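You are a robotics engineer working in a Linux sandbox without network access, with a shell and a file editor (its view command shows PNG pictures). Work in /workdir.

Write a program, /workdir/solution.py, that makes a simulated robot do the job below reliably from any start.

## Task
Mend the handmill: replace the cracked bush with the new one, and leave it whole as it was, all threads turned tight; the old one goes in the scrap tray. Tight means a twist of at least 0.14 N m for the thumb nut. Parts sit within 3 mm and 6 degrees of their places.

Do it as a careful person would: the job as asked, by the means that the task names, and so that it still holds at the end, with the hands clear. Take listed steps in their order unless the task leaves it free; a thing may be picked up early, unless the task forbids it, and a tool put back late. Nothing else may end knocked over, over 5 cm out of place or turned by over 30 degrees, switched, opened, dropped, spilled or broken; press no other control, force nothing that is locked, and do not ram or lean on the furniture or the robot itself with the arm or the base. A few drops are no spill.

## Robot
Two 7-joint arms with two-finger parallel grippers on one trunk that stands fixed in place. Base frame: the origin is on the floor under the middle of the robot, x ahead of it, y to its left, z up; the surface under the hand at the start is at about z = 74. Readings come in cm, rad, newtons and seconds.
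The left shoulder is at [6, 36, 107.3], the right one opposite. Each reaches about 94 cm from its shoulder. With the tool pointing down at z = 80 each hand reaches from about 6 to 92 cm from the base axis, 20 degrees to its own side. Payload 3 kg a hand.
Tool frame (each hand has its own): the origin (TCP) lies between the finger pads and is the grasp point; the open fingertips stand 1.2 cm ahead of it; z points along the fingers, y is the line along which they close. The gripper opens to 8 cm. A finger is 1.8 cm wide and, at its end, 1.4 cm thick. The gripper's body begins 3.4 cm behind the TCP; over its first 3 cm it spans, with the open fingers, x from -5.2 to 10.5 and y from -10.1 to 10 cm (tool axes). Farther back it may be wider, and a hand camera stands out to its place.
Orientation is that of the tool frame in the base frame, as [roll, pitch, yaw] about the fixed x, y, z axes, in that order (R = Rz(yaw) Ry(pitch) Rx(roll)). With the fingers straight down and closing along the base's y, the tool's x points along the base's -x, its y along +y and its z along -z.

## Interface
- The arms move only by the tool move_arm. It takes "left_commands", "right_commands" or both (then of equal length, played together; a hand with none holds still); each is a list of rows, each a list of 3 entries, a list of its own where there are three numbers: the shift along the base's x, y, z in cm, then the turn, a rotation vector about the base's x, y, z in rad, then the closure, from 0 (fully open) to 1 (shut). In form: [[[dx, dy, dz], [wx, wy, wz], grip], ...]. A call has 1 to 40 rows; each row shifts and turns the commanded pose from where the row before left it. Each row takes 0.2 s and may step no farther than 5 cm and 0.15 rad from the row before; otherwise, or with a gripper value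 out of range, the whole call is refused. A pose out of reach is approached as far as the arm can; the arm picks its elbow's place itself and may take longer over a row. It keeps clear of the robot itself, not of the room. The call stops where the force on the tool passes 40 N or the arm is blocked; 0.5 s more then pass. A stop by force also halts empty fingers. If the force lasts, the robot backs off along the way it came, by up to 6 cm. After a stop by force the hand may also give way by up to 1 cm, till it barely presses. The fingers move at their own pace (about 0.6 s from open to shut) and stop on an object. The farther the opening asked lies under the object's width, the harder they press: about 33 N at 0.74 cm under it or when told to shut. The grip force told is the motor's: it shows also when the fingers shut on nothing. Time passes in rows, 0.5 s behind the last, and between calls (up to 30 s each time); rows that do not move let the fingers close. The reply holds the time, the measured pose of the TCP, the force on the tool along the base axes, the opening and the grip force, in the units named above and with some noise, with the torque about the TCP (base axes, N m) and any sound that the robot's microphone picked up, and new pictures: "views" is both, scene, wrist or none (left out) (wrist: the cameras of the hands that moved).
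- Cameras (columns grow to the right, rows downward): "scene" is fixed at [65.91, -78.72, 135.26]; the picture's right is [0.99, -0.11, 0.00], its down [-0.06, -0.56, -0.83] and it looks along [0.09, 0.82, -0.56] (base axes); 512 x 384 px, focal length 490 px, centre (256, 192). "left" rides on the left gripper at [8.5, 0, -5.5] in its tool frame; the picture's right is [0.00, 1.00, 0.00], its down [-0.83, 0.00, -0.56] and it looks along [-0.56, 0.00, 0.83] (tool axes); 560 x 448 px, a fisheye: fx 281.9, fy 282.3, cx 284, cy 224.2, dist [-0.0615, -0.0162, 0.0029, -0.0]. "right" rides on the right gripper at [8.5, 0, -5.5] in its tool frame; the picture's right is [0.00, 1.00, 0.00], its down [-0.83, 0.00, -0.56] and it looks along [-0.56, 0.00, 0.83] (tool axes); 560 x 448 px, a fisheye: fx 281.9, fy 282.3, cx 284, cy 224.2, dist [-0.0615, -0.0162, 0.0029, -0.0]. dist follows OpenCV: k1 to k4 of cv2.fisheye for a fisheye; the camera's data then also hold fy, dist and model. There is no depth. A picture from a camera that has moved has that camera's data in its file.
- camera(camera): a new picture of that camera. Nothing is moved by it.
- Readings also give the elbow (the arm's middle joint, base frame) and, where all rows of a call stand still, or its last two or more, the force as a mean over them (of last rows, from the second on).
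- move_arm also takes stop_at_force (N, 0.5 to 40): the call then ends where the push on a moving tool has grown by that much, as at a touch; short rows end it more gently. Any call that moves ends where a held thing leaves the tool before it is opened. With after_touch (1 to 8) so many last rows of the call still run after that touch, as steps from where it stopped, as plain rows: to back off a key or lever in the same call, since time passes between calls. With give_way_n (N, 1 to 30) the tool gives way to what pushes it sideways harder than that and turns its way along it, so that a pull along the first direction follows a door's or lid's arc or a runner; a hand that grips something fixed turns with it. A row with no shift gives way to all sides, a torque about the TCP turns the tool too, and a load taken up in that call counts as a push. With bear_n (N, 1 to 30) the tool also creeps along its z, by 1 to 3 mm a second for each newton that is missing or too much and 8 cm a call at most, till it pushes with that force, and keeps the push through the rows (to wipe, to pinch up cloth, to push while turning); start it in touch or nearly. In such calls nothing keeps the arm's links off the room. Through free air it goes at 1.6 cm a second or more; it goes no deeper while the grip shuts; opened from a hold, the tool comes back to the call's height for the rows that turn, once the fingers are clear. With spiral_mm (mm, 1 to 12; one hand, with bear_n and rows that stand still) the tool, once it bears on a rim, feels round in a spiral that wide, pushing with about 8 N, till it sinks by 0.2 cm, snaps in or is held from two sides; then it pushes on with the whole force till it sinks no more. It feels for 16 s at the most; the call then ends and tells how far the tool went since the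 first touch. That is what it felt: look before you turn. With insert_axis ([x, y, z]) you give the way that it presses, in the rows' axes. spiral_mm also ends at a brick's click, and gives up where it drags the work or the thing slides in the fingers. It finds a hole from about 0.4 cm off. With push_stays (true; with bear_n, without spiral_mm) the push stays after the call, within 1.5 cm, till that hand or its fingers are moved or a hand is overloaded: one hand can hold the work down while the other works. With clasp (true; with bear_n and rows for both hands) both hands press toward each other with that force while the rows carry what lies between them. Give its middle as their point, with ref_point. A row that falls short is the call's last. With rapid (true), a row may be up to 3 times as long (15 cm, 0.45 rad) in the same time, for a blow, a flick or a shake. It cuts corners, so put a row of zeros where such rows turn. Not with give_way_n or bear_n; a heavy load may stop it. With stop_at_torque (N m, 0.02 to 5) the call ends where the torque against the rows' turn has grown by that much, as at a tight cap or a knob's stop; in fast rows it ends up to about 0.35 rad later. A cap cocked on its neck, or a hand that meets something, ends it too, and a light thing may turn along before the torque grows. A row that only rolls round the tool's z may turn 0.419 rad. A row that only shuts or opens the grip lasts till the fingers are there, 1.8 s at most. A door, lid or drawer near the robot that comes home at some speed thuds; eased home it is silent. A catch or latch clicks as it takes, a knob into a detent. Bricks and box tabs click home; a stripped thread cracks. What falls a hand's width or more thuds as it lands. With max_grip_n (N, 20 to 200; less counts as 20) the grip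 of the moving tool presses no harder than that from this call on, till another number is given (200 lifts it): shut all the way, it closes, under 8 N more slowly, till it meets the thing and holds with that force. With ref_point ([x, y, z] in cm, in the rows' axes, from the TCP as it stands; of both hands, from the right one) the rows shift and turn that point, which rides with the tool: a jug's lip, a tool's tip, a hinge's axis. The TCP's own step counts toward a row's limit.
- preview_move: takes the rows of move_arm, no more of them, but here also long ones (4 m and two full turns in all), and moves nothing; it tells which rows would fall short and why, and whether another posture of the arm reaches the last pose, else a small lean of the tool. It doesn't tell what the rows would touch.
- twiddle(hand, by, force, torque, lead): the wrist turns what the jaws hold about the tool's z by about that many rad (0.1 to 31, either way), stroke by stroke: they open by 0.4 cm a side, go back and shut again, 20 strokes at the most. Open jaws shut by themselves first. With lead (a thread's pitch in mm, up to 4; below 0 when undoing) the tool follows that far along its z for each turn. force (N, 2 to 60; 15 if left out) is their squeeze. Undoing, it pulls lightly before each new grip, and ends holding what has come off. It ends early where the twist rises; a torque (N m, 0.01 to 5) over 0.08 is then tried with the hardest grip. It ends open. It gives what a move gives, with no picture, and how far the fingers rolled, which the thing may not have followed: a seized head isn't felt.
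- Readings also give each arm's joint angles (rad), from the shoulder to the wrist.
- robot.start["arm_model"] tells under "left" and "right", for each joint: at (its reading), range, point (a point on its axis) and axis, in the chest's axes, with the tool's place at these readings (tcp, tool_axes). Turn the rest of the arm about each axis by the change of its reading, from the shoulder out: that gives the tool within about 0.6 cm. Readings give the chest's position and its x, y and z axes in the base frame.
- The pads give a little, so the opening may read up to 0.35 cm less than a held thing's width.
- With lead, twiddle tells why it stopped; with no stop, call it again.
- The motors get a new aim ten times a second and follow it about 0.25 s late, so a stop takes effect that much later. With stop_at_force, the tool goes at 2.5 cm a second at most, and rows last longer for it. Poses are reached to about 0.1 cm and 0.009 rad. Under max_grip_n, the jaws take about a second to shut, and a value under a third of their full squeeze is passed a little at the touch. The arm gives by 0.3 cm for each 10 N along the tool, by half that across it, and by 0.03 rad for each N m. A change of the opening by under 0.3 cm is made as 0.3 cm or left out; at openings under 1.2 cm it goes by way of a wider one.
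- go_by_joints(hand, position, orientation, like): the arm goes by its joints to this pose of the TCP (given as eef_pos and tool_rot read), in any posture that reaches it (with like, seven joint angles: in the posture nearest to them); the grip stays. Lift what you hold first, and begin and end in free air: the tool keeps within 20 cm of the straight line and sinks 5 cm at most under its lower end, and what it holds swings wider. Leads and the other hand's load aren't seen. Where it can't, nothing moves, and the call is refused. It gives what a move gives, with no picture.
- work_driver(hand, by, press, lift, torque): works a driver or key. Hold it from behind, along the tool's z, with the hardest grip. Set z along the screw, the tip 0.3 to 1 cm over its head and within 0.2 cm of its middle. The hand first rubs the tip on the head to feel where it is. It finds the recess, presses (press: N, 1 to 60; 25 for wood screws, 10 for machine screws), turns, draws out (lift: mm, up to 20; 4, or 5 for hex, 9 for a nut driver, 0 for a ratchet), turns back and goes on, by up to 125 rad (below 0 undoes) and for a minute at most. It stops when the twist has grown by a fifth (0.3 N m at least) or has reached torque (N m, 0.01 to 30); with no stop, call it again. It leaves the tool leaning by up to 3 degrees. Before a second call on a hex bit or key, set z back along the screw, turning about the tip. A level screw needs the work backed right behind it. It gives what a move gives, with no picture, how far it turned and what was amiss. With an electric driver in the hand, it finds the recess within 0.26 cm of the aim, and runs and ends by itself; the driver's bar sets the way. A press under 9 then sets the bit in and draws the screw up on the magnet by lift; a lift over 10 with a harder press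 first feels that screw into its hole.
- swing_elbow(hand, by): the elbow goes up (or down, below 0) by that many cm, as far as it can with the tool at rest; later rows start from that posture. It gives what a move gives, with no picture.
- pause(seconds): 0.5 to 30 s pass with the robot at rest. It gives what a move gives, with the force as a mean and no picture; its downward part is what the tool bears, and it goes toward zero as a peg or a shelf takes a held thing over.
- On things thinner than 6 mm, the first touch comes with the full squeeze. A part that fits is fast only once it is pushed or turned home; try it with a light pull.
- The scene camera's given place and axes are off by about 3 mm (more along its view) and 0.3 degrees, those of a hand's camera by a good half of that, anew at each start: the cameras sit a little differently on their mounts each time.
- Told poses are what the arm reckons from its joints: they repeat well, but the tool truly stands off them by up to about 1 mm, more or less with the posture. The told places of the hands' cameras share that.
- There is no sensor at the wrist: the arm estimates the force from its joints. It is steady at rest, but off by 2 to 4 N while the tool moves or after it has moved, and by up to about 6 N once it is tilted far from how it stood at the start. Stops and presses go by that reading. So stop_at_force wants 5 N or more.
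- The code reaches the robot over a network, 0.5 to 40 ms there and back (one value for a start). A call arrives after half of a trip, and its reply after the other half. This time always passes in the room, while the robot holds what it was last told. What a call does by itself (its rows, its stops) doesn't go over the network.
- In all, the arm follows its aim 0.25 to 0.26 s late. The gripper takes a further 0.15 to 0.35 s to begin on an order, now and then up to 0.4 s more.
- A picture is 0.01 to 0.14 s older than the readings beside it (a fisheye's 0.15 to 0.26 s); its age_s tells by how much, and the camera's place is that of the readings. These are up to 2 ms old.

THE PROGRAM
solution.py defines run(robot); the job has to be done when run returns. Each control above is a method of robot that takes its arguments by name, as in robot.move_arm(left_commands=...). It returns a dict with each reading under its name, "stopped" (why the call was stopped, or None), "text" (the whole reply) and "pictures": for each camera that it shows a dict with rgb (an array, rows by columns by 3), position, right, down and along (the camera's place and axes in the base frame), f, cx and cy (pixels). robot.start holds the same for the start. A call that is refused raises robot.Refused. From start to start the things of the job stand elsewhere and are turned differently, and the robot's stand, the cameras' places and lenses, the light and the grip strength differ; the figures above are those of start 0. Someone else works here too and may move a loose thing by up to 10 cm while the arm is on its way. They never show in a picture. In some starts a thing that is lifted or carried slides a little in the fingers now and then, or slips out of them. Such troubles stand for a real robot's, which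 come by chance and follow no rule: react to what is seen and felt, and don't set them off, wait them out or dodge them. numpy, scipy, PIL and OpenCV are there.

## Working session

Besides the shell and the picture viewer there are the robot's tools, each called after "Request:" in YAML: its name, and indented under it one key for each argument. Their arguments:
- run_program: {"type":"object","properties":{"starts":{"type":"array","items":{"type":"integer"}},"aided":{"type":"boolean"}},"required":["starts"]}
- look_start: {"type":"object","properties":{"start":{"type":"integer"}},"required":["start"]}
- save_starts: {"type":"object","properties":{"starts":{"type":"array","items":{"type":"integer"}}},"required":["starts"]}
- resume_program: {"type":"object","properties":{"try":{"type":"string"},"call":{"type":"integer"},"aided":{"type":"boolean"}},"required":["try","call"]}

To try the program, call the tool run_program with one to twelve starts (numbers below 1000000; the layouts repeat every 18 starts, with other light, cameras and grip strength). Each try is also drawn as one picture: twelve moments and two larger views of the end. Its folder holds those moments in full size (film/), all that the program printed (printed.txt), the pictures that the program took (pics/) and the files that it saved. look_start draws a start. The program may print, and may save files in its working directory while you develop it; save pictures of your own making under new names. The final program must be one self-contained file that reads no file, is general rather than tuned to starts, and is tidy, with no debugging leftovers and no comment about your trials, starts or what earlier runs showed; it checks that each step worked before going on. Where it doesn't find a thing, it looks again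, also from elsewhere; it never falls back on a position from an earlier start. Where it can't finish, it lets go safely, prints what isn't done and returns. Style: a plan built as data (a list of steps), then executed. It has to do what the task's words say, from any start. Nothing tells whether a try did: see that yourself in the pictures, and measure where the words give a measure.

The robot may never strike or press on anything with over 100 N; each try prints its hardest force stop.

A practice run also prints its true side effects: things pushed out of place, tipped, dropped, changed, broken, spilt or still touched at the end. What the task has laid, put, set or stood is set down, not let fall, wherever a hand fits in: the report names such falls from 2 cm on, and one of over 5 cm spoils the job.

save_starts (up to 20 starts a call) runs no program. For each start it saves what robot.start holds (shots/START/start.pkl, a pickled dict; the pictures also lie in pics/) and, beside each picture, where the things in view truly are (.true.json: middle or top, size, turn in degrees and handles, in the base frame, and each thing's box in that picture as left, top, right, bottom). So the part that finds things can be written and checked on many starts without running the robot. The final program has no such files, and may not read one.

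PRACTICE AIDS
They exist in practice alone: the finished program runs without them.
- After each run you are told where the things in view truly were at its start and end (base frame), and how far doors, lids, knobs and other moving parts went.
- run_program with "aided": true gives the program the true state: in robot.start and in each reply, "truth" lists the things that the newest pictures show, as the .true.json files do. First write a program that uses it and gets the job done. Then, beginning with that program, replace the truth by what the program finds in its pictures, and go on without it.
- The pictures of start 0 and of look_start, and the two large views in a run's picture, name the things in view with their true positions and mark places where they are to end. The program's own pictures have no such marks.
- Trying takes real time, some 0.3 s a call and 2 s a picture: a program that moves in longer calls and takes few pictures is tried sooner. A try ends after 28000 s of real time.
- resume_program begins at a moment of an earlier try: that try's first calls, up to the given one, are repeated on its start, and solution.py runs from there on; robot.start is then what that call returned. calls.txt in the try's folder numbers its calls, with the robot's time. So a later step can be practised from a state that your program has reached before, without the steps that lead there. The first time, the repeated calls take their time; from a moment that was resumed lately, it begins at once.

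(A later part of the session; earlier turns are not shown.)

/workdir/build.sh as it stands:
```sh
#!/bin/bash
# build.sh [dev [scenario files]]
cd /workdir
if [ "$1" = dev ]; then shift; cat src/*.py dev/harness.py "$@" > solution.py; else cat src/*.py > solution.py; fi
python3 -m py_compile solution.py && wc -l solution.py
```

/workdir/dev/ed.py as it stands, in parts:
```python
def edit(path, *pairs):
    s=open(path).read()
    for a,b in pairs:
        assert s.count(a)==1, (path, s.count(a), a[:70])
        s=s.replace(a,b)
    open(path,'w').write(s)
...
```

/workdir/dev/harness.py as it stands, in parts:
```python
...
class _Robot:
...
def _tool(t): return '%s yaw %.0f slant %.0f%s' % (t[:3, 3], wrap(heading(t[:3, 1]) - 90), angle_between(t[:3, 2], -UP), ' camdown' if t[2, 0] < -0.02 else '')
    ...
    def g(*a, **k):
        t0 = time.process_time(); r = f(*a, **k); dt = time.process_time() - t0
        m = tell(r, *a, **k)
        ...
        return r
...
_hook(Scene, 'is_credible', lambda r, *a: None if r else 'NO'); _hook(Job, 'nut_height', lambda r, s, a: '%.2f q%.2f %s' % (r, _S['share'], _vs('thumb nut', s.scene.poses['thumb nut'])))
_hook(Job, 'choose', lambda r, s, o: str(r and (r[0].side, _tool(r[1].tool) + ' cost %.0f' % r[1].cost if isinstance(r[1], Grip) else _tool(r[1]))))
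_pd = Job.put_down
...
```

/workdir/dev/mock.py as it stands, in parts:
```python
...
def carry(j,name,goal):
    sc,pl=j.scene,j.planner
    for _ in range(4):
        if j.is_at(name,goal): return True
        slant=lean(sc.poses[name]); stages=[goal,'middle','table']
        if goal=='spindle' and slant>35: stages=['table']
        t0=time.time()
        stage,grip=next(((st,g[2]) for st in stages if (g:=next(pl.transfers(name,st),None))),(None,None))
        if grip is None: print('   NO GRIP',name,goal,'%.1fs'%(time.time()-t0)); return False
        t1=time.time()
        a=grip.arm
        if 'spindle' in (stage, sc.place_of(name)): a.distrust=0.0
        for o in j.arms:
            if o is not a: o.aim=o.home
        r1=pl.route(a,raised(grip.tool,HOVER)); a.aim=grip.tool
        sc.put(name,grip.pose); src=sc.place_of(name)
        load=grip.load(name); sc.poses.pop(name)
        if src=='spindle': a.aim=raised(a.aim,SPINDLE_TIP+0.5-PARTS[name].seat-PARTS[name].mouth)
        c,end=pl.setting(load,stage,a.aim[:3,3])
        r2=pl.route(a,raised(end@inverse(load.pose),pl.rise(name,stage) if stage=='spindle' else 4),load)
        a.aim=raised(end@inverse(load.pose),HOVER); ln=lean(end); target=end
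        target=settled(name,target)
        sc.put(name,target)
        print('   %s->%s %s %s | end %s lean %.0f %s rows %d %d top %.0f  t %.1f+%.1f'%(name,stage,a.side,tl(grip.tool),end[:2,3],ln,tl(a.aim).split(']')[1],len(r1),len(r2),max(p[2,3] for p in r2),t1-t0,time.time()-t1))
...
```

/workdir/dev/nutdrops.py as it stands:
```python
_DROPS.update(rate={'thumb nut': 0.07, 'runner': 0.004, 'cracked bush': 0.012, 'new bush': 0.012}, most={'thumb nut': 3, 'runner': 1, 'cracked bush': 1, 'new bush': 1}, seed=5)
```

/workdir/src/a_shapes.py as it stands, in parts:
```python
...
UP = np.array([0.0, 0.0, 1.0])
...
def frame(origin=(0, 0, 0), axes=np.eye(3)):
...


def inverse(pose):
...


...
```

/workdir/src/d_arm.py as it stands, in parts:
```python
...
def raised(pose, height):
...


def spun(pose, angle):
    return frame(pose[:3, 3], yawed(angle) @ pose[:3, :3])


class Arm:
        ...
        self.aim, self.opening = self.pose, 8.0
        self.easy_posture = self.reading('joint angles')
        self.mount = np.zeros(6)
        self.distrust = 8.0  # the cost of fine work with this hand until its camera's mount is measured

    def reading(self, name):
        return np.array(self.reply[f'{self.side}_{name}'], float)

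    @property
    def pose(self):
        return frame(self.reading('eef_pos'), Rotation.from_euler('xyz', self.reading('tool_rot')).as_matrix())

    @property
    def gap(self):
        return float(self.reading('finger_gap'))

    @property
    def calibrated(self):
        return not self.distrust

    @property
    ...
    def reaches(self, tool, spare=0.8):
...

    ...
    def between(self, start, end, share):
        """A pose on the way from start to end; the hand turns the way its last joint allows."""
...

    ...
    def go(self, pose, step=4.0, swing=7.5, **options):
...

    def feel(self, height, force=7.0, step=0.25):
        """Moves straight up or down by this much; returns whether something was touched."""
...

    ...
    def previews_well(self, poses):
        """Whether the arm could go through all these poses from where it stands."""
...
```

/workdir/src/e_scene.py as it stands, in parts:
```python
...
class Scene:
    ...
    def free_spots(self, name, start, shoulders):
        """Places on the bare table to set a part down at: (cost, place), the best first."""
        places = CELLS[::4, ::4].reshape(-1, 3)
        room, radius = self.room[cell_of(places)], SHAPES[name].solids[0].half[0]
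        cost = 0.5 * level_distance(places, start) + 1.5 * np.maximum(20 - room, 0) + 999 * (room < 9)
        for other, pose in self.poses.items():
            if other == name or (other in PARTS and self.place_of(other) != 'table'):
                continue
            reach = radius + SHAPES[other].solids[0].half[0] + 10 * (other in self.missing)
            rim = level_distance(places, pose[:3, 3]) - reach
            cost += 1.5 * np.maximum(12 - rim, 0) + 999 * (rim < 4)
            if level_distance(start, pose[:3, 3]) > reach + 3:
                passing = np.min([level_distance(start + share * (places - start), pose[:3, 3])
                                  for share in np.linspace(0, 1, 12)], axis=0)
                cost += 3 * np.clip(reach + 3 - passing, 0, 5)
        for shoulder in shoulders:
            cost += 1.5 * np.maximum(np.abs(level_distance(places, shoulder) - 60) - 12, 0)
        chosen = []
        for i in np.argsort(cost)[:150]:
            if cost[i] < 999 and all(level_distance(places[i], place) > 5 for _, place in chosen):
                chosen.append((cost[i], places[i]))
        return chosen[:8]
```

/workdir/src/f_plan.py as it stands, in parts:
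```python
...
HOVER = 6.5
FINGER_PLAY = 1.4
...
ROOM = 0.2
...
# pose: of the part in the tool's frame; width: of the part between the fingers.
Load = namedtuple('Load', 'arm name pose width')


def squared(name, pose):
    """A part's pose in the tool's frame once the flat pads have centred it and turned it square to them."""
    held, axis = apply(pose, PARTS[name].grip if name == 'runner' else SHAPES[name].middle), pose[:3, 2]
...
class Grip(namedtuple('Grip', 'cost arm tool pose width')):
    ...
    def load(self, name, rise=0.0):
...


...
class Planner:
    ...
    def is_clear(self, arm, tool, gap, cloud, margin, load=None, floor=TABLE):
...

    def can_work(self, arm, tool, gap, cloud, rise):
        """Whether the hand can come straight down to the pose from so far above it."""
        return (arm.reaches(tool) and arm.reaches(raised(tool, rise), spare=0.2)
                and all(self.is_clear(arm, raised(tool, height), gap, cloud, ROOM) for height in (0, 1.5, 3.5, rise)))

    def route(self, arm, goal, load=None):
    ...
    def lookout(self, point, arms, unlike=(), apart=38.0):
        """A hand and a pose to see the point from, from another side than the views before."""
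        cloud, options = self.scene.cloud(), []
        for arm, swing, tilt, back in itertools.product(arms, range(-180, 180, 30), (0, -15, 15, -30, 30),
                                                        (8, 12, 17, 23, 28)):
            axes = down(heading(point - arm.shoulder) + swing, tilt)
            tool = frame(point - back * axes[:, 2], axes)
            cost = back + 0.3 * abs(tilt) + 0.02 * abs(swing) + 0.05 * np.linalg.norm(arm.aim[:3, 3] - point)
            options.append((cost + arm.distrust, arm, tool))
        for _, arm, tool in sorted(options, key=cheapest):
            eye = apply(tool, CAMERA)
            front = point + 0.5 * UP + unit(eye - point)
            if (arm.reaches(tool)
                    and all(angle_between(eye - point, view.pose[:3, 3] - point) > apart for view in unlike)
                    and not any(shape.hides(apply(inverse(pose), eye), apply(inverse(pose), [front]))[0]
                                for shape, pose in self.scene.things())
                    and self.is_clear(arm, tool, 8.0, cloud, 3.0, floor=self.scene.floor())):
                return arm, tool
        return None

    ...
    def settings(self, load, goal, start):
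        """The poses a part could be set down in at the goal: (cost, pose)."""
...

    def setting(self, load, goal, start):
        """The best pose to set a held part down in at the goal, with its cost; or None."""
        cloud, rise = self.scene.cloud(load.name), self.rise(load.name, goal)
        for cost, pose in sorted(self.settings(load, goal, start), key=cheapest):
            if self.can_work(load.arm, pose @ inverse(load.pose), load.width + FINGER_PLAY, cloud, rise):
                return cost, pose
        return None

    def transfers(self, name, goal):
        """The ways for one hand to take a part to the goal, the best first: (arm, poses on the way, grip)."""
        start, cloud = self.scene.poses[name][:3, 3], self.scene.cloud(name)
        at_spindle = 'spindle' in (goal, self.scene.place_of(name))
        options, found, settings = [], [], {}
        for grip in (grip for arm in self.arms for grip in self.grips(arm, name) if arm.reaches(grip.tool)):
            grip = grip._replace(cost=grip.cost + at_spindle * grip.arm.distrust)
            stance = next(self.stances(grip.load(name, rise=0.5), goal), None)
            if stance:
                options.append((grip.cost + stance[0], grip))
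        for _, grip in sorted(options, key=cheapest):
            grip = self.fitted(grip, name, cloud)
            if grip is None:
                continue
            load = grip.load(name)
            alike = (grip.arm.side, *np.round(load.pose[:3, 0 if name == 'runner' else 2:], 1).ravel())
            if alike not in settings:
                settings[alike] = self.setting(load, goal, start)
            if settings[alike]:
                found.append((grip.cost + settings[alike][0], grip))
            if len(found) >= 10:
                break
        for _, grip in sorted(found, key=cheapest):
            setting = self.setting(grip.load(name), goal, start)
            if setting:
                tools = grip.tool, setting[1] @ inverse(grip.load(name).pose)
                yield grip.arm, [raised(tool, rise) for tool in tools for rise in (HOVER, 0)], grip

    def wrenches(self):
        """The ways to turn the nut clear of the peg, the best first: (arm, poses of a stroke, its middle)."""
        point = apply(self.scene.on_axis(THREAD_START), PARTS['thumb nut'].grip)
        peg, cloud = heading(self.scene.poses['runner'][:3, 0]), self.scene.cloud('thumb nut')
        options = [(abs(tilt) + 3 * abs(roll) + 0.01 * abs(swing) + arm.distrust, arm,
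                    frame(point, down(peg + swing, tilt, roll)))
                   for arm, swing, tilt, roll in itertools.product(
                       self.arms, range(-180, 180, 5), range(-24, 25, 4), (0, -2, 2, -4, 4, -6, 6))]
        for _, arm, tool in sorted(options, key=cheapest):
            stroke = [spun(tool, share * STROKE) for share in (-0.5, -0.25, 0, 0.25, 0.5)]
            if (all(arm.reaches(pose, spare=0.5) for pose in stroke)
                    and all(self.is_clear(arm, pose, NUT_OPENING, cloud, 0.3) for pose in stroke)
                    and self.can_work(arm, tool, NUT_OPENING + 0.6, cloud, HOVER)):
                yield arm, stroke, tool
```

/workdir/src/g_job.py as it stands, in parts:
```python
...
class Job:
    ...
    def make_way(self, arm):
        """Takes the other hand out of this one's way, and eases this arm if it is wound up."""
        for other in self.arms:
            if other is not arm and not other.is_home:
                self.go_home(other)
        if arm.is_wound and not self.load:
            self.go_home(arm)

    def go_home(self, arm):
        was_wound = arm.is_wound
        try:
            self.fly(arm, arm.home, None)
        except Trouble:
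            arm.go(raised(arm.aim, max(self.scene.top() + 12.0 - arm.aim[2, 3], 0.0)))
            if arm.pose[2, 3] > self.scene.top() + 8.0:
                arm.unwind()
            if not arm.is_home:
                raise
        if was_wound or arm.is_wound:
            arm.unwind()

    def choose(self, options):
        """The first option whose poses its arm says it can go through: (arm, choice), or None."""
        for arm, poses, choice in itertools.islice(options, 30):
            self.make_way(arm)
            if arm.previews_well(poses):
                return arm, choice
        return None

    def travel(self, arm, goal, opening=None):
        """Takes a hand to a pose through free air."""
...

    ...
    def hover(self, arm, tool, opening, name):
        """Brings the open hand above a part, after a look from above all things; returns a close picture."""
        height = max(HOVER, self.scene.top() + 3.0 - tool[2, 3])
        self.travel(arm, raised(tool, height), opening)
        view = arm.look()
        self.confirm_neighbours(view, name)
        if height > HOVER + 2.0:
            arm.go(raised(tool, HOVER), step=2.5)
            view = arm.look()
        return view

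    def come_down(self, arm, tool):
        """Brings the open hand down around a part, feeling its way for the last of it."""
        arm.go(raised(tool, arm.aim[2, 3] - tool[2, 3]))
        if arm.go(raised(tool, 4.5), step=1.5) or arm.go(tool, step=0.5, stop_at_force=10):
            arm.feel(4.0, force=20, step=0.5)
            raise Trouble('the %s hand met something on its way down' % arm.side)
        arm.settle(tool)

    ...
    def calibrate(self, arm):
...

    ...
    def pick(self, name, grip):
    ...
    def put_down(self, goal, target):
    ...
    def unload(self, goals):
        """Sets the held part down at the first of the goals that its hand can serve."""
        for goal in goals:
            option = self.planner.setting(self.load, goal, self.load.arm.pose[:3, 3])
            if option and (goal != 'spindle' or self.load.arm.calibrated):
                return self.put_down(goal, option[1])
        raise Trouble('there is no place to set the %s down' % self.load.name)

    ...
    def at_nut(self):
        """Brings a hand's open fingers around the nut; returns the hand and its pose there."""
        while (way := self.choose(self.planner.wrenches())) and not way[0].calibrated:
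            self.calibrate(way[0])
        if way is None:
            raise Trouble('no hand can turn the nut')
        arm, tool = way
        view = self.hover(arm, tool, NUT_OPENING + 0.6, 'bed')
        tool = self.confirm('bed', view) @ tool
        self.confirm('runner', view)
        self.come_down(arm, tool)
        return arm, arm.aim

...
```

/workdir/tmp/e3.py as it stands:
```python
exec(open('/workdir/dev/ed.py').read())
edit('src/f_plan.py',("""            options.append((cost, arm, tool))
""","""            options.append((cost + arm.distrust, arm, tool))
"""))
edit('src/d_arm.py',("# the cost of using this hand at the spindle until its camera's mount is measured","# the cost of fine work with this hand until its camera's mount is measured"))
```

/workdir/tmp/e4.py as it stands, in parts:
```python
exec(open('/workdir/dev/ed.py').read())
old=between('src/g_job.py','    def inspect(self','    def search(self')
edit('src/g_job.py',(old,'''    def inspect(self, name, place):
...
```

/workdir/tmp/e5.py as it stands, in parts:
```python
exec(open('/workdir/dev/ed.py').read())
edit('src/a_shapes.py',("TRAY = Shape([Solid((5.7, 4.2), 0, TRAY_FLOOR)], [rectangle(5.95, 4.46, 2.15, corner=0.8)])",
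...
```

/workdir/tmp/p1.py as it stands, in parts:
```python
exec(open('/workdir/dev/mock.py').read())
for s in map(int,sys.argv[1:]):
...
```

```bash
cd /workdir && awk '$1>445 && $1<615' runs/020_start320/log.txt | grep -v "spots" | cut -c1-220 | grep -v "views': 'wrist"
```

```text
 445.1 #146      mv r 1  [77.09, -4.77, 93.72] F [0.0, -1.2, 1.5] Tz 0.05 gap 3.46  
 446.0 #147 measure bed q0.80 est [76.01 -8.86 79.6 ] lean 0.0 yaw 0 | err [ 0.11 -0.06  0.  ] tilt 0 yaw -76.0 
 446.0 #147 measure runner q0.78 est [75.99 -8.83 84.45] lean 0.0 yaw 75 | err [ 0.09 -0.03 -0.05] tilt 0 yaw 74.0 
 446.8 #148      mv r 1  [77.1, -4.77, 93.71] F [-0.1, -1.2, 1.5] Tz 0.05 gap 3.46  
 447.7 #149      mv r 2  [77.09, -4.77, 91.7] F [-0.2, -1.4, 0.5] Tz 0.13 gap 3.46  
 450.3 #150      mv r 10 {'stop_at_force': 10} [77.07, -4.72, 87.16] F [0.2, -1.2, -0.1] Tz -0.01 gap 3.46  
 451.0 #151      mv r 1  [77.09, -4.85, 87.14] F [0.6, -1.1, -0.5] Tz 0.02 gap 3.46  
 451.7 #152      mv r 1  [77.08, -4.74, 87.28] F [0.2, -0.7, -1.1] Tz 0.0 gap 3.46  
 452.8 #153      mv r 1  [77.09, -4.76, 87.25] F [0.7, -0.3, -0.4] Tz 0.03 gap 2.08  
 454.8 #154      mv r 7 {'stop_at_force': 25} [77.19, -4.76, 90.29] F [0.4, -2.1, -7.0] Tz -0.25 gap 2.08  
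 454.8 #154 put_down runner table [56.  1. 74.] lean 0
 454.8 #154 route right to [53.47  4.36 86.25] yaw 37 slant 0 top 95.6 q [ 0.59  0.97 -0.3 ] 
 456.7 #155      mv r 5  [72.8, -3.12, 95.55] F [0.1, -1.4, -1.2] Tz 0.05 gap 2.98  
 457.9 #156      mv r 3  [72.77, -3.13, 100.02] F [0.5, -1.4, -0.9] Tz -0.18 gap 2.98  
 459.0 #157      mv r 1  [72.77, -3.13, 100.01] F [0.7, -1.6, -0.8] Tz -0.19 gap 0.0  
 459.0 #157 INJECTED drop runner [74.24 -8.09 87.34] off axis 1.9
 459.0 #157 >>>     the runner slipped out of the fingers
 459.0 #157 route right to [72.38 -7.33 97.  ] yaw 23 slant 0 top 100.1 q [ 0.68  0.73 -0.33] 
 461.2 #158      mv r 8  [72.34, -7.32, 96.96] F [-0.5, -1.7, -0.1] Tz -0.01 gap 0.0  
 462.5 #159      mv r 1  [72.34, -7.31, 96.96] F [-0.4, -1.7, -0.1] Tz -0.01 gap 8.0  
 463.4 #160 route right to [72.38 -7.33 97.  ] yaw -67 slant 0 top 97.0 q [ 0.59  0.66 -0.25] 
 467.3 #161      mv r 16  [72.38, -7.3, 97.03] F [-0.2, -1.1, -0.3] Tz -0.13 gap 8.0  
 468.2 #162 route right to [ 72.99  -8.74 101.22] yaw 22 slant 15 camdown top 101.2 q [ 0.78  0.7  -0.51] 
 474.0 #163      mv r 17  [72.95, -8.75, 101.25] F [1.3, -0.2, 0.0] Tz -0.01 gap 8.0  
 474.9 #164 route right to [69.42  0.56 98.92] yaw -38 slant 30 camdown top 101.2 q [ 0.63  0.47 -0.29] 
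 478.4 #165      mv r 13  [69.38, 0.58, 98.9] F [1.8, -0.3, 0.5] Tz -0.11 gap 8.0  
 479.3 #166 turn_runner q0.30 est [ 78.93 -10.52  85.52] lean 11.2 yaw 2 | err [ 2.63 -3.12 -1.08] tilt 29 yaw 75.0 
 479.3 #166 identify runner at [82.5 -8.  78.8] q0.30 est [ 78.93 -10.52  85.52] lean 11.2 yaw 2 | err [ 2.63 -3.12 -1.08] tilt 29 yaw 75.0 (3.1s)
 479.3 #166 route right to [ 65.14  18.95 101.02] yaw 43 slant 15 camdown top 101.0 q [ 1.16  0.7  -0.7 ] 
 487.5 #167      mv r 15  [65.12, 18.9, 101.0] F [0.9, 0.4, 0.2] Tz 0.06 gap 8.0  
 488.4 #168 route right to [58.51 26.38 98.72] yaw -17 slant 30 camdown top 101.0 q [ 0.82  0.77 -0.12] 
 491.7 #169      mv r 13  [58.54, 26.41, 98.7] F [1.8, -0.6, 2.5] Tz -0.12 gap 8.0  
 492.6 #170 turn_runner q0.26 est [68.2  20.07 79.39] lean 4.8 yaw -155 | err [-8.1  27.47 -7.21] tilt 29 yaw 75.0 
 492.6 #170 identify runner at [69.5 23.  78.8] q0.26 est [68.2  20.07 79.39] lean 4.8 yaw -155 | err [-8.1  27.47 -7.21] tilt 29 yaw 75.0 
 492.6 #170 turn_runner q0.26 est [68.6  19.93 79.46] lean 4.8 yaw -163 | err [-7.7  27.33 -7.14] tilt 29 yaw 75.0 
 492.6 #170 identify runner at [72.5 18.5 78.8] q0.26 est [68.6  19.93 79.46] lean 4.8 yaw -163 | err [-7.7  27.33 -7.14] tilt 29 yaw 75.0 
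 492.6 #170 route right to [ 75.  -10.5 102. ] yaw 20 slant 0 top 102.0 q [ 1.23  0.99 -0.51] 
 498.6 #171      mv r 15  [74.94, -10.49, 101.99] F [0.2, -1.3, -1.5] Tz -0.04 gap 8.0  
 499.6 #172 route right to [66.15 -3.15 98.92] yaw -40 slant 30 camdown top 102.0 q [ 0.54  0.67 -0.27] 
 502.9 #173      mv r 13  [66.22, -3.16, 98.89] F [1.0, -1.4, 1.4] Tz 0.0 gap 8.0  
 503.9 #174 turn_runner q0.36 est [75.69 -8.97 85.48] lean 12.7 yaw 53 | err [-0.61 -1.57 -1.12] tilt 29 yaw 75.0 
 503.9 #174 identify runner at [76.  -6.5 79. ] q0.36 est [75.69 -8.97 85.48] lean 12.7 yaw 53 | err [-0.61 -1.57 -1.12] tilt 29 yaw 75.0 (2.3s)
 503.9 #174 turn_runner q0.30 est [ 81.82 -10.9   79.52] lean 4.0 yaw 126 | err [ 5.52 -3.5  -7.08] tilt 29 yaw 75.0 
 503.9 #174 identify runner at [82.5 -7.5 78.8] q0.30 est [ 81.82 -10.9   79.52] lean 4.0 yaw 126 | err [ 5.52 -3.5  -7.08] tilt 29 yaw 75.0 (2.7s)
 503.9 #174 route right to [72.38 -7.33 97.5 ] yaw 23 slant 0 top 98.9 q [ 1.23  0.56 -0.74] 
 513.6 #175      mv r 14  [72.38, -7.34, 97.49] F [-0.2, -1.1, -0.1] Tz 0.0 gap 8.0  
 514.5 #176 route right to [72.38 -7.33 97.5 ] yaw 173 slant 0 top 97.5 q [ 0.58  0.65 -0.23] 
 520.1 #177      mv r 24  [72.38, -7.3, 97.48] F [-0.7, -1.7, 0.0] Tz -0.04 gap 8.0  
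 521.0 #178 turn_runner q0.44 est [74.84 -7.18 79.4 ] lean 1.7 yaw 13 | err [-1.46  0.22 -7.2 ] tilt 29 yaw 75.0 
 521.0 #178 identify runner at [72.38 -7.33 80.5 ] q0.44 est [74.84 -7.18 79.4 ] lean 1.7 yaw 13 | err [-1.46  0.22 -7.2 ] tilt 29 yaw 75.0 (2.4s)
 521.0 #178 turn_runner q0.80 est [76.3  -7.48 86.62] lean 29.0 yaw 74 | err [ 0.   -0.08  0.02] tilt 29 yaw 75.0 
 521.0 #178 identify runner at [79.  -7.5 79. ] q0.80 est [76.3  -7.48 86.62] lean 29.0 yaw 74 | err [ 0.   -0.08  0.02] tilt 29 yaw 75.0 (2.5s)
 521.0 #178 route right to [ 40. -44. 108.] yaw 0 slant 0 top 108.0 q [0.26 0.65 0.2 ] 
 533.9 #179      mv r 28  [40.0, -43.96, 108.0] F [-0.1, -1.2, -0.3] Tz -0.01 gap 8.0  
 533.9 #180 choose ('left', '[77.62 -2.65 86.99] yaw 18 slant 25 cost 32') 
 533.9 #180 route left to [77.62 -2.65 93.49] yaw 18 slant 25 top 108.0 q [-0.07 -0.64 -0.15] 
 538.5 #181      mv l 20  [77.61, -2.7, 93.5] F [-0.2, 1.8, -1.9] Tz -0.09 gap 8.0  
 539.9 #182      mv l 1  [77.62, -2.65, 93.45] F [-0.3, 1.4, -2.2] Tz -0.07 gap 3.46  
 540.8 #183 measure runner q0.79 est [76.28 -7.42 86.49] lean 29.7 yaw 74 | err [-0.02 -0.02 -0.11] tilt 29 yaw 75.0 
 541.6 #184      mv l 1  [77.61, -2.66, 93.51] F [-0.4, 2.0, -3.2] Tz -0.13 gap 3.46  
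 542.5 #185      mv l 2  [77.65, -2.57, 91.37] F [-0.5, 1.5, 0.5] Tz -0.03 gap 3.46  
 543.8 #186      mv l 10 {'stop_at_force': 10} [77.73, -2.56, 91.22] F [0.3, 2.1, -1.6] Tz -0.13 gap 3.46 stopped in row 4 (left hand): the force on the tool changed by as much as was asked; the commanded p 
 545.9 #187      mv l 8 {'stop_at_force': 20} [77.61, -2.63, 95.18] F [-1.2, -0.1, -3.7] Tz -0.12 gap 3.46  
 545.9 #187 >>>     the left hand met something on its way down
 545.9 #188 choose ('left', '[77.64 -2.6  86.81] yaw 17 slant 26 cost 32') 
 545.9 #188 route left to [77.64 -2.6  93.31] yaw 17 slant 26 top 95.2 q [0.34 0.87 0.15] 
 548.3 #189      mv l 5  [77.54, -2.67, 93.29] F [0.2, 1.3, -0.7] Tz -0.07 gap 3.46  
 549.2 #190 measure runner q0.78 est [76.43 -6.84 86.3 ] lean 29.9 yaw 73 | err [-0.07 -0.04 -0.1 ] tilt 30 yaw 73.0 
 550.0 #191      mv l 1  [77.77, -2.12, 93.29] F [-0.3, 0.7, -1.7] Tz -0.17 gap 3.46  
 550.9 #192      mv l 2  [77.79, -2.1, 91.2] F [-0.4, -1.1, 1.9] Tz 0.02 gap 3.46  
 552.1 #193      mv l 9 {'stop_at_force': 10} [77.92, -1.98, 91.15] F [0.7, 2.0, 0.2] Tz -0.05 gap 3.49 stopped in row 3 (left hand): the force on the tool changed by as much as was asked; the commanded p 
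 554.3 #194      mv l 8 {'stop_at_force': 20} [77.75, -2.13, 95.09] F [1.4, 0.1, -3.7] Tz -0.22 gap 3.46  
 554.3 #194 >>>     the left hand met something on its way down
 554.3 #195 choose ('left', '[77.86 -2.04 86.59] yaw -1 slant 29 cost 33') 
 554.3 #195 route left to [77.86 -2.04 93.09] yaw -1 slant 29 top 95.2 q [0.33 0.87 0.16] 
 557.0 #196      mv l 7  [77.67, -2.22, 93.08] F [0.5, 0.1, -2.2] Tz -0.29 gap 3.46  
 557.9 #197 measure runner q0.85 est [76.42 -6.82 86.23] lean 29.2 yaw 72 | err [ 0.02 -0.02 -0.07] tilt 29 yaw 73.0 
 558.7 #198      mv l 1  [77.73, -2.08, 93.04] F [1.4, 0.7, -3.0] Tz -0.27 gap 3.46  
 559.7 #199      mv l 2  [77.73, -2.12, 91.32] F [1.4, 2.5, 1.7] Tz -0.24 gap 3.42  
 560.9 #200      mv l 9 {'stop_at_force': 10} [78.02, -1.98, 91.55] F [1.9, 1.7, 3.7] Tz -0.34 gap 3.42 stopped in row 3 (left hand): the force on the tool changed by as much as was asked; the commanded p 
 563.0 #201      mv l 8 {'stop_at_force': 20} [77.91, -1.95, 95.21] F [0.6, 0.7, -3.2] Tz -0.2 gap 3.46  
 563.0 #201 >>>     the left hand met something on its way down
 563.0 #202 choose ('left', '[77.86 -2.02 86.58] yaw -1 slant 29 cost 32') 
 563.0 #202 route left to [77.86 -2.02 93.08] yaw -1 slant 29 top 95.5 q [0.26 0.96 0.25] 
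 565.3 #203      mv l 5  [77.85, -2.0, 92.76] F [0.1, 2.0, -1.7] Tz -0.18 gap 3.46  
 566.2 #204 measure runner q0.26 est [76.31 -6.11 86.21] lean 30.3 yaw 70 | err [-0.29  1.19  1.81] tilt 1 yaw 65.0 
 566.2 #204 >>>     the runner is not where it was
 566.2 #204 route left to [ 40.  44. 108.] yaw 0 slant 0 top 108.0 q [0.26 0.99 0.25] 
 570.9 #205      mv l 20  [39.93, 44.05, 107.65] F [2.3, -0.4, -0.4] Tz -0.03 gap 3.46  
 570.9 #205 route right to [75.81 -9.41 97.  ] yaw 21 slant 0 top 108.0 q [-0.16 -0.64 -0.07] 
 574.9 #206      mv r 17  [75.8, -9.29, 96.9] F [-0.6, -2.0, 1.4] Tz 0.01 gap 8.0  
 575.8 #207 route right to [75.81 -9.41 97.  ] yaw -69 slant 0 top 97.0 q [0.23 0.75 0.2 ] 
 579.8 #208      mv r 17  [75.83, -9.32, 96.99] F [-0.2, -0.5, -0.5] Tz -0.03 gap 8.0  
 580.8 #209 route right to [ 73.92 -10.59 101.22] yaw 21 slant 15 camdown top 101.2 q [ 0.41  0.74 -0.06] 
 586.3 #210      mv r 17  [73.93, -10.53, 101.18] F [0.5, -0.8, 1.1] Tz -0.09 gap 8.0  
 587.2 #211 route right to [70.62 -1.19 98.92] yaw -39 slant 30 camdown top 101.2 q [0.19 0.47 0.19] 
 590.6 #212      mv r 13  [70.61, -1.13, 98.93] F [1.1, -1.3, 1.1] Tz -0.06 gap 8.0  
 591.5 #213 turn_runner q0.82 est [76.64 -7.39 84.46] lean 0.7 yaw 65 | err [ 0.04 -0.09  0.06] tilt 1 yaw 65.0 
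 591.5 #213 identify runner at [82.5 -7.5 78.8] q0.82 est [76.64 -7.39 84.46] lean 0.7 yaw 65 | err [ 0.04 -0.09  0.06] tilt 1 yaw 65.0 (2.2s)
 591.5 #214 choose ('right', '[78.42 -3.55 87.16] yaw -25 slant 0 cost 1') 
 591.5 #214 route right to [78.42 -3.55 93.66] yaw -25 slant 0 top 98.9 q [ 0.74  0.59 -0.19] 
 597.9 #215      mv r 9  [78.35, -3.49, 93.63] F [0.1, -0.9, -0.8] Tz -0.03 gap 8.0  
 599.2 #216      mv r 1  [78.35, -3.49, 93.64] F [0.1, -0.9, -1.0] Tz -0.03 gap 3.49  
 600.1 #217 measure bed q0.74 est [76.03 -8.85 79.6 ] lean 0.0 yaw 0 | err [ 0.13 -0.05  0.  ] tilt 0 yaw -76.0 
 600.1 #217 measure runner q0.83 est [76.64 -7.4  84.44] lean 0.5 yaw 65 | err [ 0.04 -0.1   0.04] tilt 1 yaw 65.0 
 601.0 #218      mv r 1  [78.35, -3.49, 93.64] F [0.2, -0.9, -0.9] Tz -0.03 gap 3.49  
 601.9 #219      mv r 2  [78.37, -3.5, 91.57] F [0.1, 0.1, 0.5] Tz 0.21 gap 3.49  
 604.2 #220      mv r 9 {'stop_at_force': 10} [78.42, -3.48, 87.15] F [-1.1, -0.7, 1.1] Tz 0.08 gap 3.49  
 605.0 #221      mv r 1  [78.42, -3.49, 87.11] F [-1.0, -0.8, 0.9] Tz 0.08 gap 3.49  
 605.7 #222      mv r 1  [78.41, -3.62, 87.12] F [-1.8, -0.1, 0.8] Tz 0.03 gap 3.49  
 606.8 #223      mv r 1  [78.42, -3.59, 87.13] F [-1.0, 0.7, 0.8] Tz 0.03 gap 2.08  
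 608.4 #224      mv r 5 {'stop_at_force': 25} [78.4, -3.58, 89.63] F [-0.4, -0.8, -7.8] Tz 0.01 gap 2.08  
 608.4 #224 put_down runner table [55.99  0.99 74.03] lean 0
 608.4 #224 route right to [53.51  4.38 86.2 ] yaw 37 slant 0 top 95.7 q [0.38 1.05 0.07] 
 612.4 #225      mv r 16  [53.51, 4.42, 86.16] F [1.4, -1.1, -8.4] Tz -0.04 gap 2.08  
 613.4 #226 measure_load runner q0.73 inhand [-0.   -4.08  8.31] est [55.95  1.09 83.29] lean 1.5 yaw 127 | err [ 0.05 -0.01 -0.01] tilt 1 yaw 127.0 
 614.1 #227      mv r 1  [53.58, 4.55, 86.13] F [-0.4, -2.5, -6.3] Tz -0.02 gap 2.08  
```

```bash
cd /workdir && cat > tmp/e6.py <<'E'
exec(open('/workdir/dev/ed.py').read())
edit('src/d_arm.py',
('''def spun(pose, angle):
''','''def backed(tool, height):
    """The tool raised within the plane of its pads, so that what lies between them stays between them."""
    way = UP - tool[2, 1] * tool[:3, 1]
    return frame(height * way / way[2]) @ tool


def spun(pose, angle):
'''),
('''    @property
    def is_wound(self):
        """Whether the shoulder's joints have turned far against each other, towards their ends."""
        return abs(self.reading('joint angles')[2]) > 1.3
''','''    @property
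    def winding(self):
        """How far the shoulder's joints have turned against each other, towards their ends (rad)."""
        return abs(self.reading('joint angles')[2])
'''))
edit('src/f_plan.py',
('''        """Whether the hand can come straight down to the pose from so far above it."""
        return (arm.reaches(tool) and arm.reaches(raised(tool, rise), spare=0.2)
                and all(self.is_clear(arm, raised(tool, height), gap, cloud, ROOM) for height in (0, 1.5, 3.5, rise)))
''','''        """Whether the hand can come down to the pose from so far above it."""
        return (arm.reaches(tool) and arm.reaches(backed(tool, rise), spare=0.2)
                and all(self.is_clear(arm, backed(tool, height), gap, cloud, ROOM) for height in (0, 1.5, 3.5, rise)))
'''),
(between('src/f_plan.py','    def setting(self','    def transfers'),
'''    def placings(self, load, goal, start):
        """The ways to set a held part down at the goal, the best first."""
        cloud, rise = self.scene.cloud(load.name), self.rise(load.name, goal)
        for cost, pose in sorted(self.settings(load, goal, start), key=cheapest):
            tool = pose @ inverse(load.pose)
            if self.can_work(load.arm, tool, load.width + FINGER_PLAY, cloud, rise):
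                yield Way(cost, load.arm, [raised(tool, HOVER), tool], pose)

'''),
('''the best first: (arm, poses on the way, grip)."""''','''the best first."""'''),
('options, found, settings = [], [], {}','options, found, placings = [], [], {}'),
('''            if alike not in settings:
                settings[alike] = self.setting(load, goal, start)
            if settings[alike]:
                found.append((grip.cost + settings[alike][0], grip))
''','''            if alike not in placings:
                placings[alike] = next(self.placings(load, goal, start), None)
            if placings[alike]:
                found.append((grip.cost + placings[alike].cost, grip))
'''),
('''        for _, grip in sorted(found, key=cheapest):
            setting = self.setting(grip.load(name), goal, start)
            if setting:
                tools = grip.tool, setting[1] @ inverse(grip.load(name).pose)
                yield grip.arm, [raised(tool, rise) for tool in tools for rise in (HOVER, 0)], grip
''','''        for cost, grip in sorted(found, key=cheapest):
            for placing in itertools.islice(self.placings(grip.load(name), goal, start), 1):
                yield Way(cost, grip.arm, [backed(grip.tool, HOVER), grip.tool, *placing.poses], grip)
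'''),
('''the best first: (arm, poses of a stroke, its middle)."""''','''the best first."""'''),
('''        for _, arm, tool in sorted(options, key=cheapest):
            stroke =''','''        for cost, arm, tool in sorted(options, key=cheapest):
            stroke ='''),
('yield arm, stroke, tool','yield Way(cost, arm, stroke, tool)'),
('''Load = namedtuple('Load', 'arm name pose width')
''','''Load = namedtuple('Load', 'arm name pose width')

# poses: that the tool has to go through; choice: a grip, a part's pose to set it down in, or a stroke's middle.
Way = namedtuple('Way', 'cost arm poses choice')
'''))
edit('src/g_job.py',
('if arm.is_wound and not self.load:','if arm.winding > 1.3 and not self.load:'),
('''        was_wound = arm.is_wound
''',''),
('if was_wound or arm.is_wound:','if arm.winding > 0.55:'),
('''    def choose(self, options):
        """The first option whose poses its arm says it can go through: (arm, choice), or None."""
        for arm, poses, choice in itertools.islice(options, 30):
            self.make_way(arm)
            if arm.previews_well(poses):
                return arm, choice
        return None
''','''    def choose(self, ways):
        """The first way whose poses its arm says it can go through, or None."""
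        for way in itertools.islice(ways, 30):
            self.make_way(way.arm)
            if way.arm.previews_well(way.poses):
                return way
        return None
'''),
('self.travel(arm, raised(tool, height), opening)','self.travel(arm, raised(backed(tool, HOVER), height - HOVER), opening)'),
('arm.go(raised(tool, HOVER), step=2.5)','arm.go(backed(tool, HOVER), step=2.5)'),
('''        arm.go(raised(tool, arm.aim[2, 3] - tool[2, 3]))
        if arm.go(raised(tool, 4.5), step=1.5) or arm.go(tool, step=0.5, stop_at_force=10):
            arm.feel(4.0, force=20, step=0.5)
''','''        arm.go(backed(tool, arm.aim[2, 3] - tool[2, 3]))
        if arm.go(backed(tool, 4.5), step=1.5) or arm.go(tool, step=0.5, stop_at_force=10):
            arm.go(backed(arm.aim, 4.0), step=0.5, stop_at_force=20)
'''),
('''        for goal in goals:
            option = self.planner.setting(self.load, goal, self.load.arm.pose[:3, 3])
            if option and (goal != 'spindle' or self.load.arm.calibrated):
                return self.put_down(goal, option[1])
''','''        arm = self.load.arm
        for goal in dict.fromkeys(goals):
            way = self.choose(self.planner.placings(self.load, goal, arm.pose[:3, 3]))
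            if way and (goal != 'spindle' or arm.calibrated):
                return self.put_down(goal, way.choice)
'''),
('''and not way[0].calibrated:
            self.calibrate(way[0])
        if way is None:''','''and not way.arm.calibrated:
            self.calibrate(way.arm)
        if way is None:'''),
('        arm, tool = way\n','        arm, tool = way.arm, way.choice\n'),
('''and not way[0].calibrated:
                    self.calibrate(way[0])
                    continue
                self.pick(name, way[1])''','''and not way.arm.calibrated:
                    self.calibrate(way.arm)
                    continue
                self.pick(name, way.choice)'''))
edit('dev/harness.py',("str(r and (r[0].side, _tool(r[1].tool) + ' cost %.0f' % r[1].cost if isinstance(r[1], Grip) else _tool(r[1]))))","str(r and (r.arm.side, _tool(r.poses[1]) + ' cost %.0f' % r.cost)))"))
edit('dev/mock.py',("(st,g[2])","(st,g.choice)"),("c,end=pl.setting(load,stage,a.aim[:3,3])","end=next(pl.placings(load,stage,a.aim[:3,3])).choice"))
E
python3 tmp/e6.py; cat tmp/p1.py; grep -n "setting(" tmp/p*.py; grep -h "preview" runs/018*/log.txt runs/020*/log.txt | cut -c1-200 | head -20
```

```text
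exec(open('/workdir/dev/mock.py').read())
for s in map(int,sys.argv[1:]):
    j=job_of(s); sc,pl=j.scene,j.planner
    min(j.arms, key=lambda arm: level_distance(arm.shoulder, sc.poses['bed'][:3, 3])).distrust=0.0
    print(s,'bed',sc.poses['bed'][:2,3],'yaw',sc.runner_yaw,'bush',sc.poses['new bush'][:2,3],'tray',sc.poses['tray'][:2,3])
    try:
        (a,_,t),dt=timed(next,pl.wrenches()); print('   wrench',a.side,tl(t),'%.1fs'%dt)
        for n,g in [('thumb nut','table'),('runner','table'),('cracked bush','tray'),('new bush','spindle'),('runner','spindle'),('thumb nut','spindle')]: carry(j,n,g)
    except Trouble as e: print('   TROUBLE',e)
 320.2 #97      preview right hand would fall short: row 11, 12, 13 (row 11: the arm is stretched; short by 3.1 cm and 0.611 rad; another posture of the arm reaches the last pose)
```

```bash
cd /workdir && sed -i 's/(a,_,t),dt=timed/(_,a,_,t),dt=timed/' tmp/p1.py && export OMP_NUM_THREADS=1; python3 tmp/p1.py 18 19 20 21 23 24 > tmp/a.txt & python3 tmp/p1.py 27 28 32 33 34 35 > tmp/b.txt; wait; grep -c "end" tmp/a.txt tmp/b.txt; grep -h "NO GRIP\|TROUBLE" tmp/a.txt tmp/b.txt; head -9 tmp/a.txt | cut -c1-200; cat tmp/p5.py | head -40;  ./build.sh dev dev/drops.py dev/nutdrops.py
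```

```text
tmp/a.txt:36
tmp/b.txt:36
18 bed [ 78.9 -14.7] yaw 114.0 bush [ 72.4 -31.6] tray [89.  16.6]
   wrench right [ 78.9  -14.7   86.25] yaw 114 slant 0 0.2s
   thumb nut->table right [ 78.9  -14.7   85.45] yaw -30 slant 0 | end [66.  3.] lean 0  yaw 33 slant 0 rows 17 15 top 93  t 0.6+0.4
   runner->table right [ 77.19 -10.86  87.2 ] yaw 24 slant 0 | end [ 60. -15.] lean 0  yaw 21 slant 0 rows 12 13 top 96  t 0.6+0.4
   cracked bush->tray left [ 78.9 -14.7  82.2] yaw 150 slant 36 | end [89.  16.6] lean 0  yaw -148 slant 36 rows 33 18 top 90  t 7.9+0.2
   new bush->spindle right [ 72.4 -31.6  77.2] yaw 6 slant 0 | end [ 78.9 -14.7] lean 0  yaw 16 slant 0 rows 16 13 top 90  t 1.1+0.2
   runner->spindle right [ 58.48 -11.09  82.2 ] yaw 21 slant 0 | end [ 78.9 -14.7] lean 0  yaw 24 slant 0 rows 10 14 top 96  t 0.6+0.2
   thumb nut->spindle right [66.    3.   75.55] yaw 33 slant 0 | end [ 78.9 -14.7] lean 0  yaw -29 slant 0 rows 12 16 top 93  t 1.7+0.6
19 bed [ 81.  -11.9] yaw 62.0 bush [ 58.2 -12.3] tray [70.2  7. ]
exec(open('/workdir/dev/mock.py').read())
import io,contextlib,collections,multiprocessing as mp
from scipy.optimize import minimize
BEDFULL=None
def bed_dist(p):
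    "signed distance to the true bed (axisymmetric), p in bed frame"
    r=np.hypot(p[:,0],p[:,1]); z=p[:,2]
    def box(r0,r1,z0,z1):
        q=np.stack([np.maximum(r0-r,r-r1),np.maximum(z0-z,z-z1)],1); return np.linalg.norm(np.maximum(q,0),axis=1)+np.minimum(q.max(1),0)
    return np.min([box(-9,9,-5,3.6),box(8.05,8.98,0,4.6),box(-9,5.9,0,5.0),box(-1,.4,0,11.2),z],0)
def case(seed):
    rng=np.random.default_rng(seed); kind=KINDS[seed%len(KINDS)]
    s=rng.choice(S11); j=job_of(s); sc,pl=j.scene,j.planner
    min(j.arms, key=lambda arm: level_distance(arm.shoulder, sc.poses['bed'][:3, 3])).distrust=0.0
    what,where=kind.split('-')
    if what=='bush':
        with contextlib.redirect_stdout(io.StringIO()):
            for n,g in [('thumb nut','table'),('runner','table')]: carry(j,n,g)
        sc.poses['cracked bush']=frame(apply(sc.poses['tray'],[0,0,.4])); name='new bush'
    else: name='thumb nut'
    sh=SHAPES[name]; bed=sc.poses['bed'][:3,3]
    others=[t for t in sc.things(name,'bed')]
    def clear(pose):
        p=apply(pose,sh.skin); return min([bed_dist(p-bed).min()]+[o.shape.distance(apply(inverse(o.pose),p)).min() for o in others])
    for _ in range(200):
        a=rng.uniform(0,360)
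        if where=='wall':
            slant=rng.choice([0,56,90,90,180] if what=='nut' else [0,90,90]); ax=yawed(rng.uniform(0,360))@turn([0,slant,0])
            gap=rng.choice([0,0,.5,1.5])
            for r in np.arange(9.5,14,.05):
                pose=resting(sh,ax,bed+r*towards(a))
                if bed_dist(apply(raised(pose,.3),sh.skin)-bed).min()>gap*0+0.0: break
            pose=frame(gap*towards(a))@pose
            if clear(raised(pose,.05))>-0.05: break
        else:
            r={'trough':7.0,'top':rng.uniform(2,5)}[where]
            if where=='trough':
                slant,yaw=[(90,a),(90,a+180),(40,a),(40,a+180),(140,a),(140,a+180),(90,a+90),(20,a),(160,a)][rng.integers(9)] if what=='nut' else [(90,a+90),(90,a+90),(90,a+90),(51,a),(51,a+180),(15,a+180),(75,a+90)][rng.integers(7)]
            else: slant,yaw=rng.choice([0,90,180] if what=='nut' else [0,90]),rng.uniform(0,360)
            ax=yawed(yaw)@turn([0,slant,0]); best=None
1888 solution.py
```

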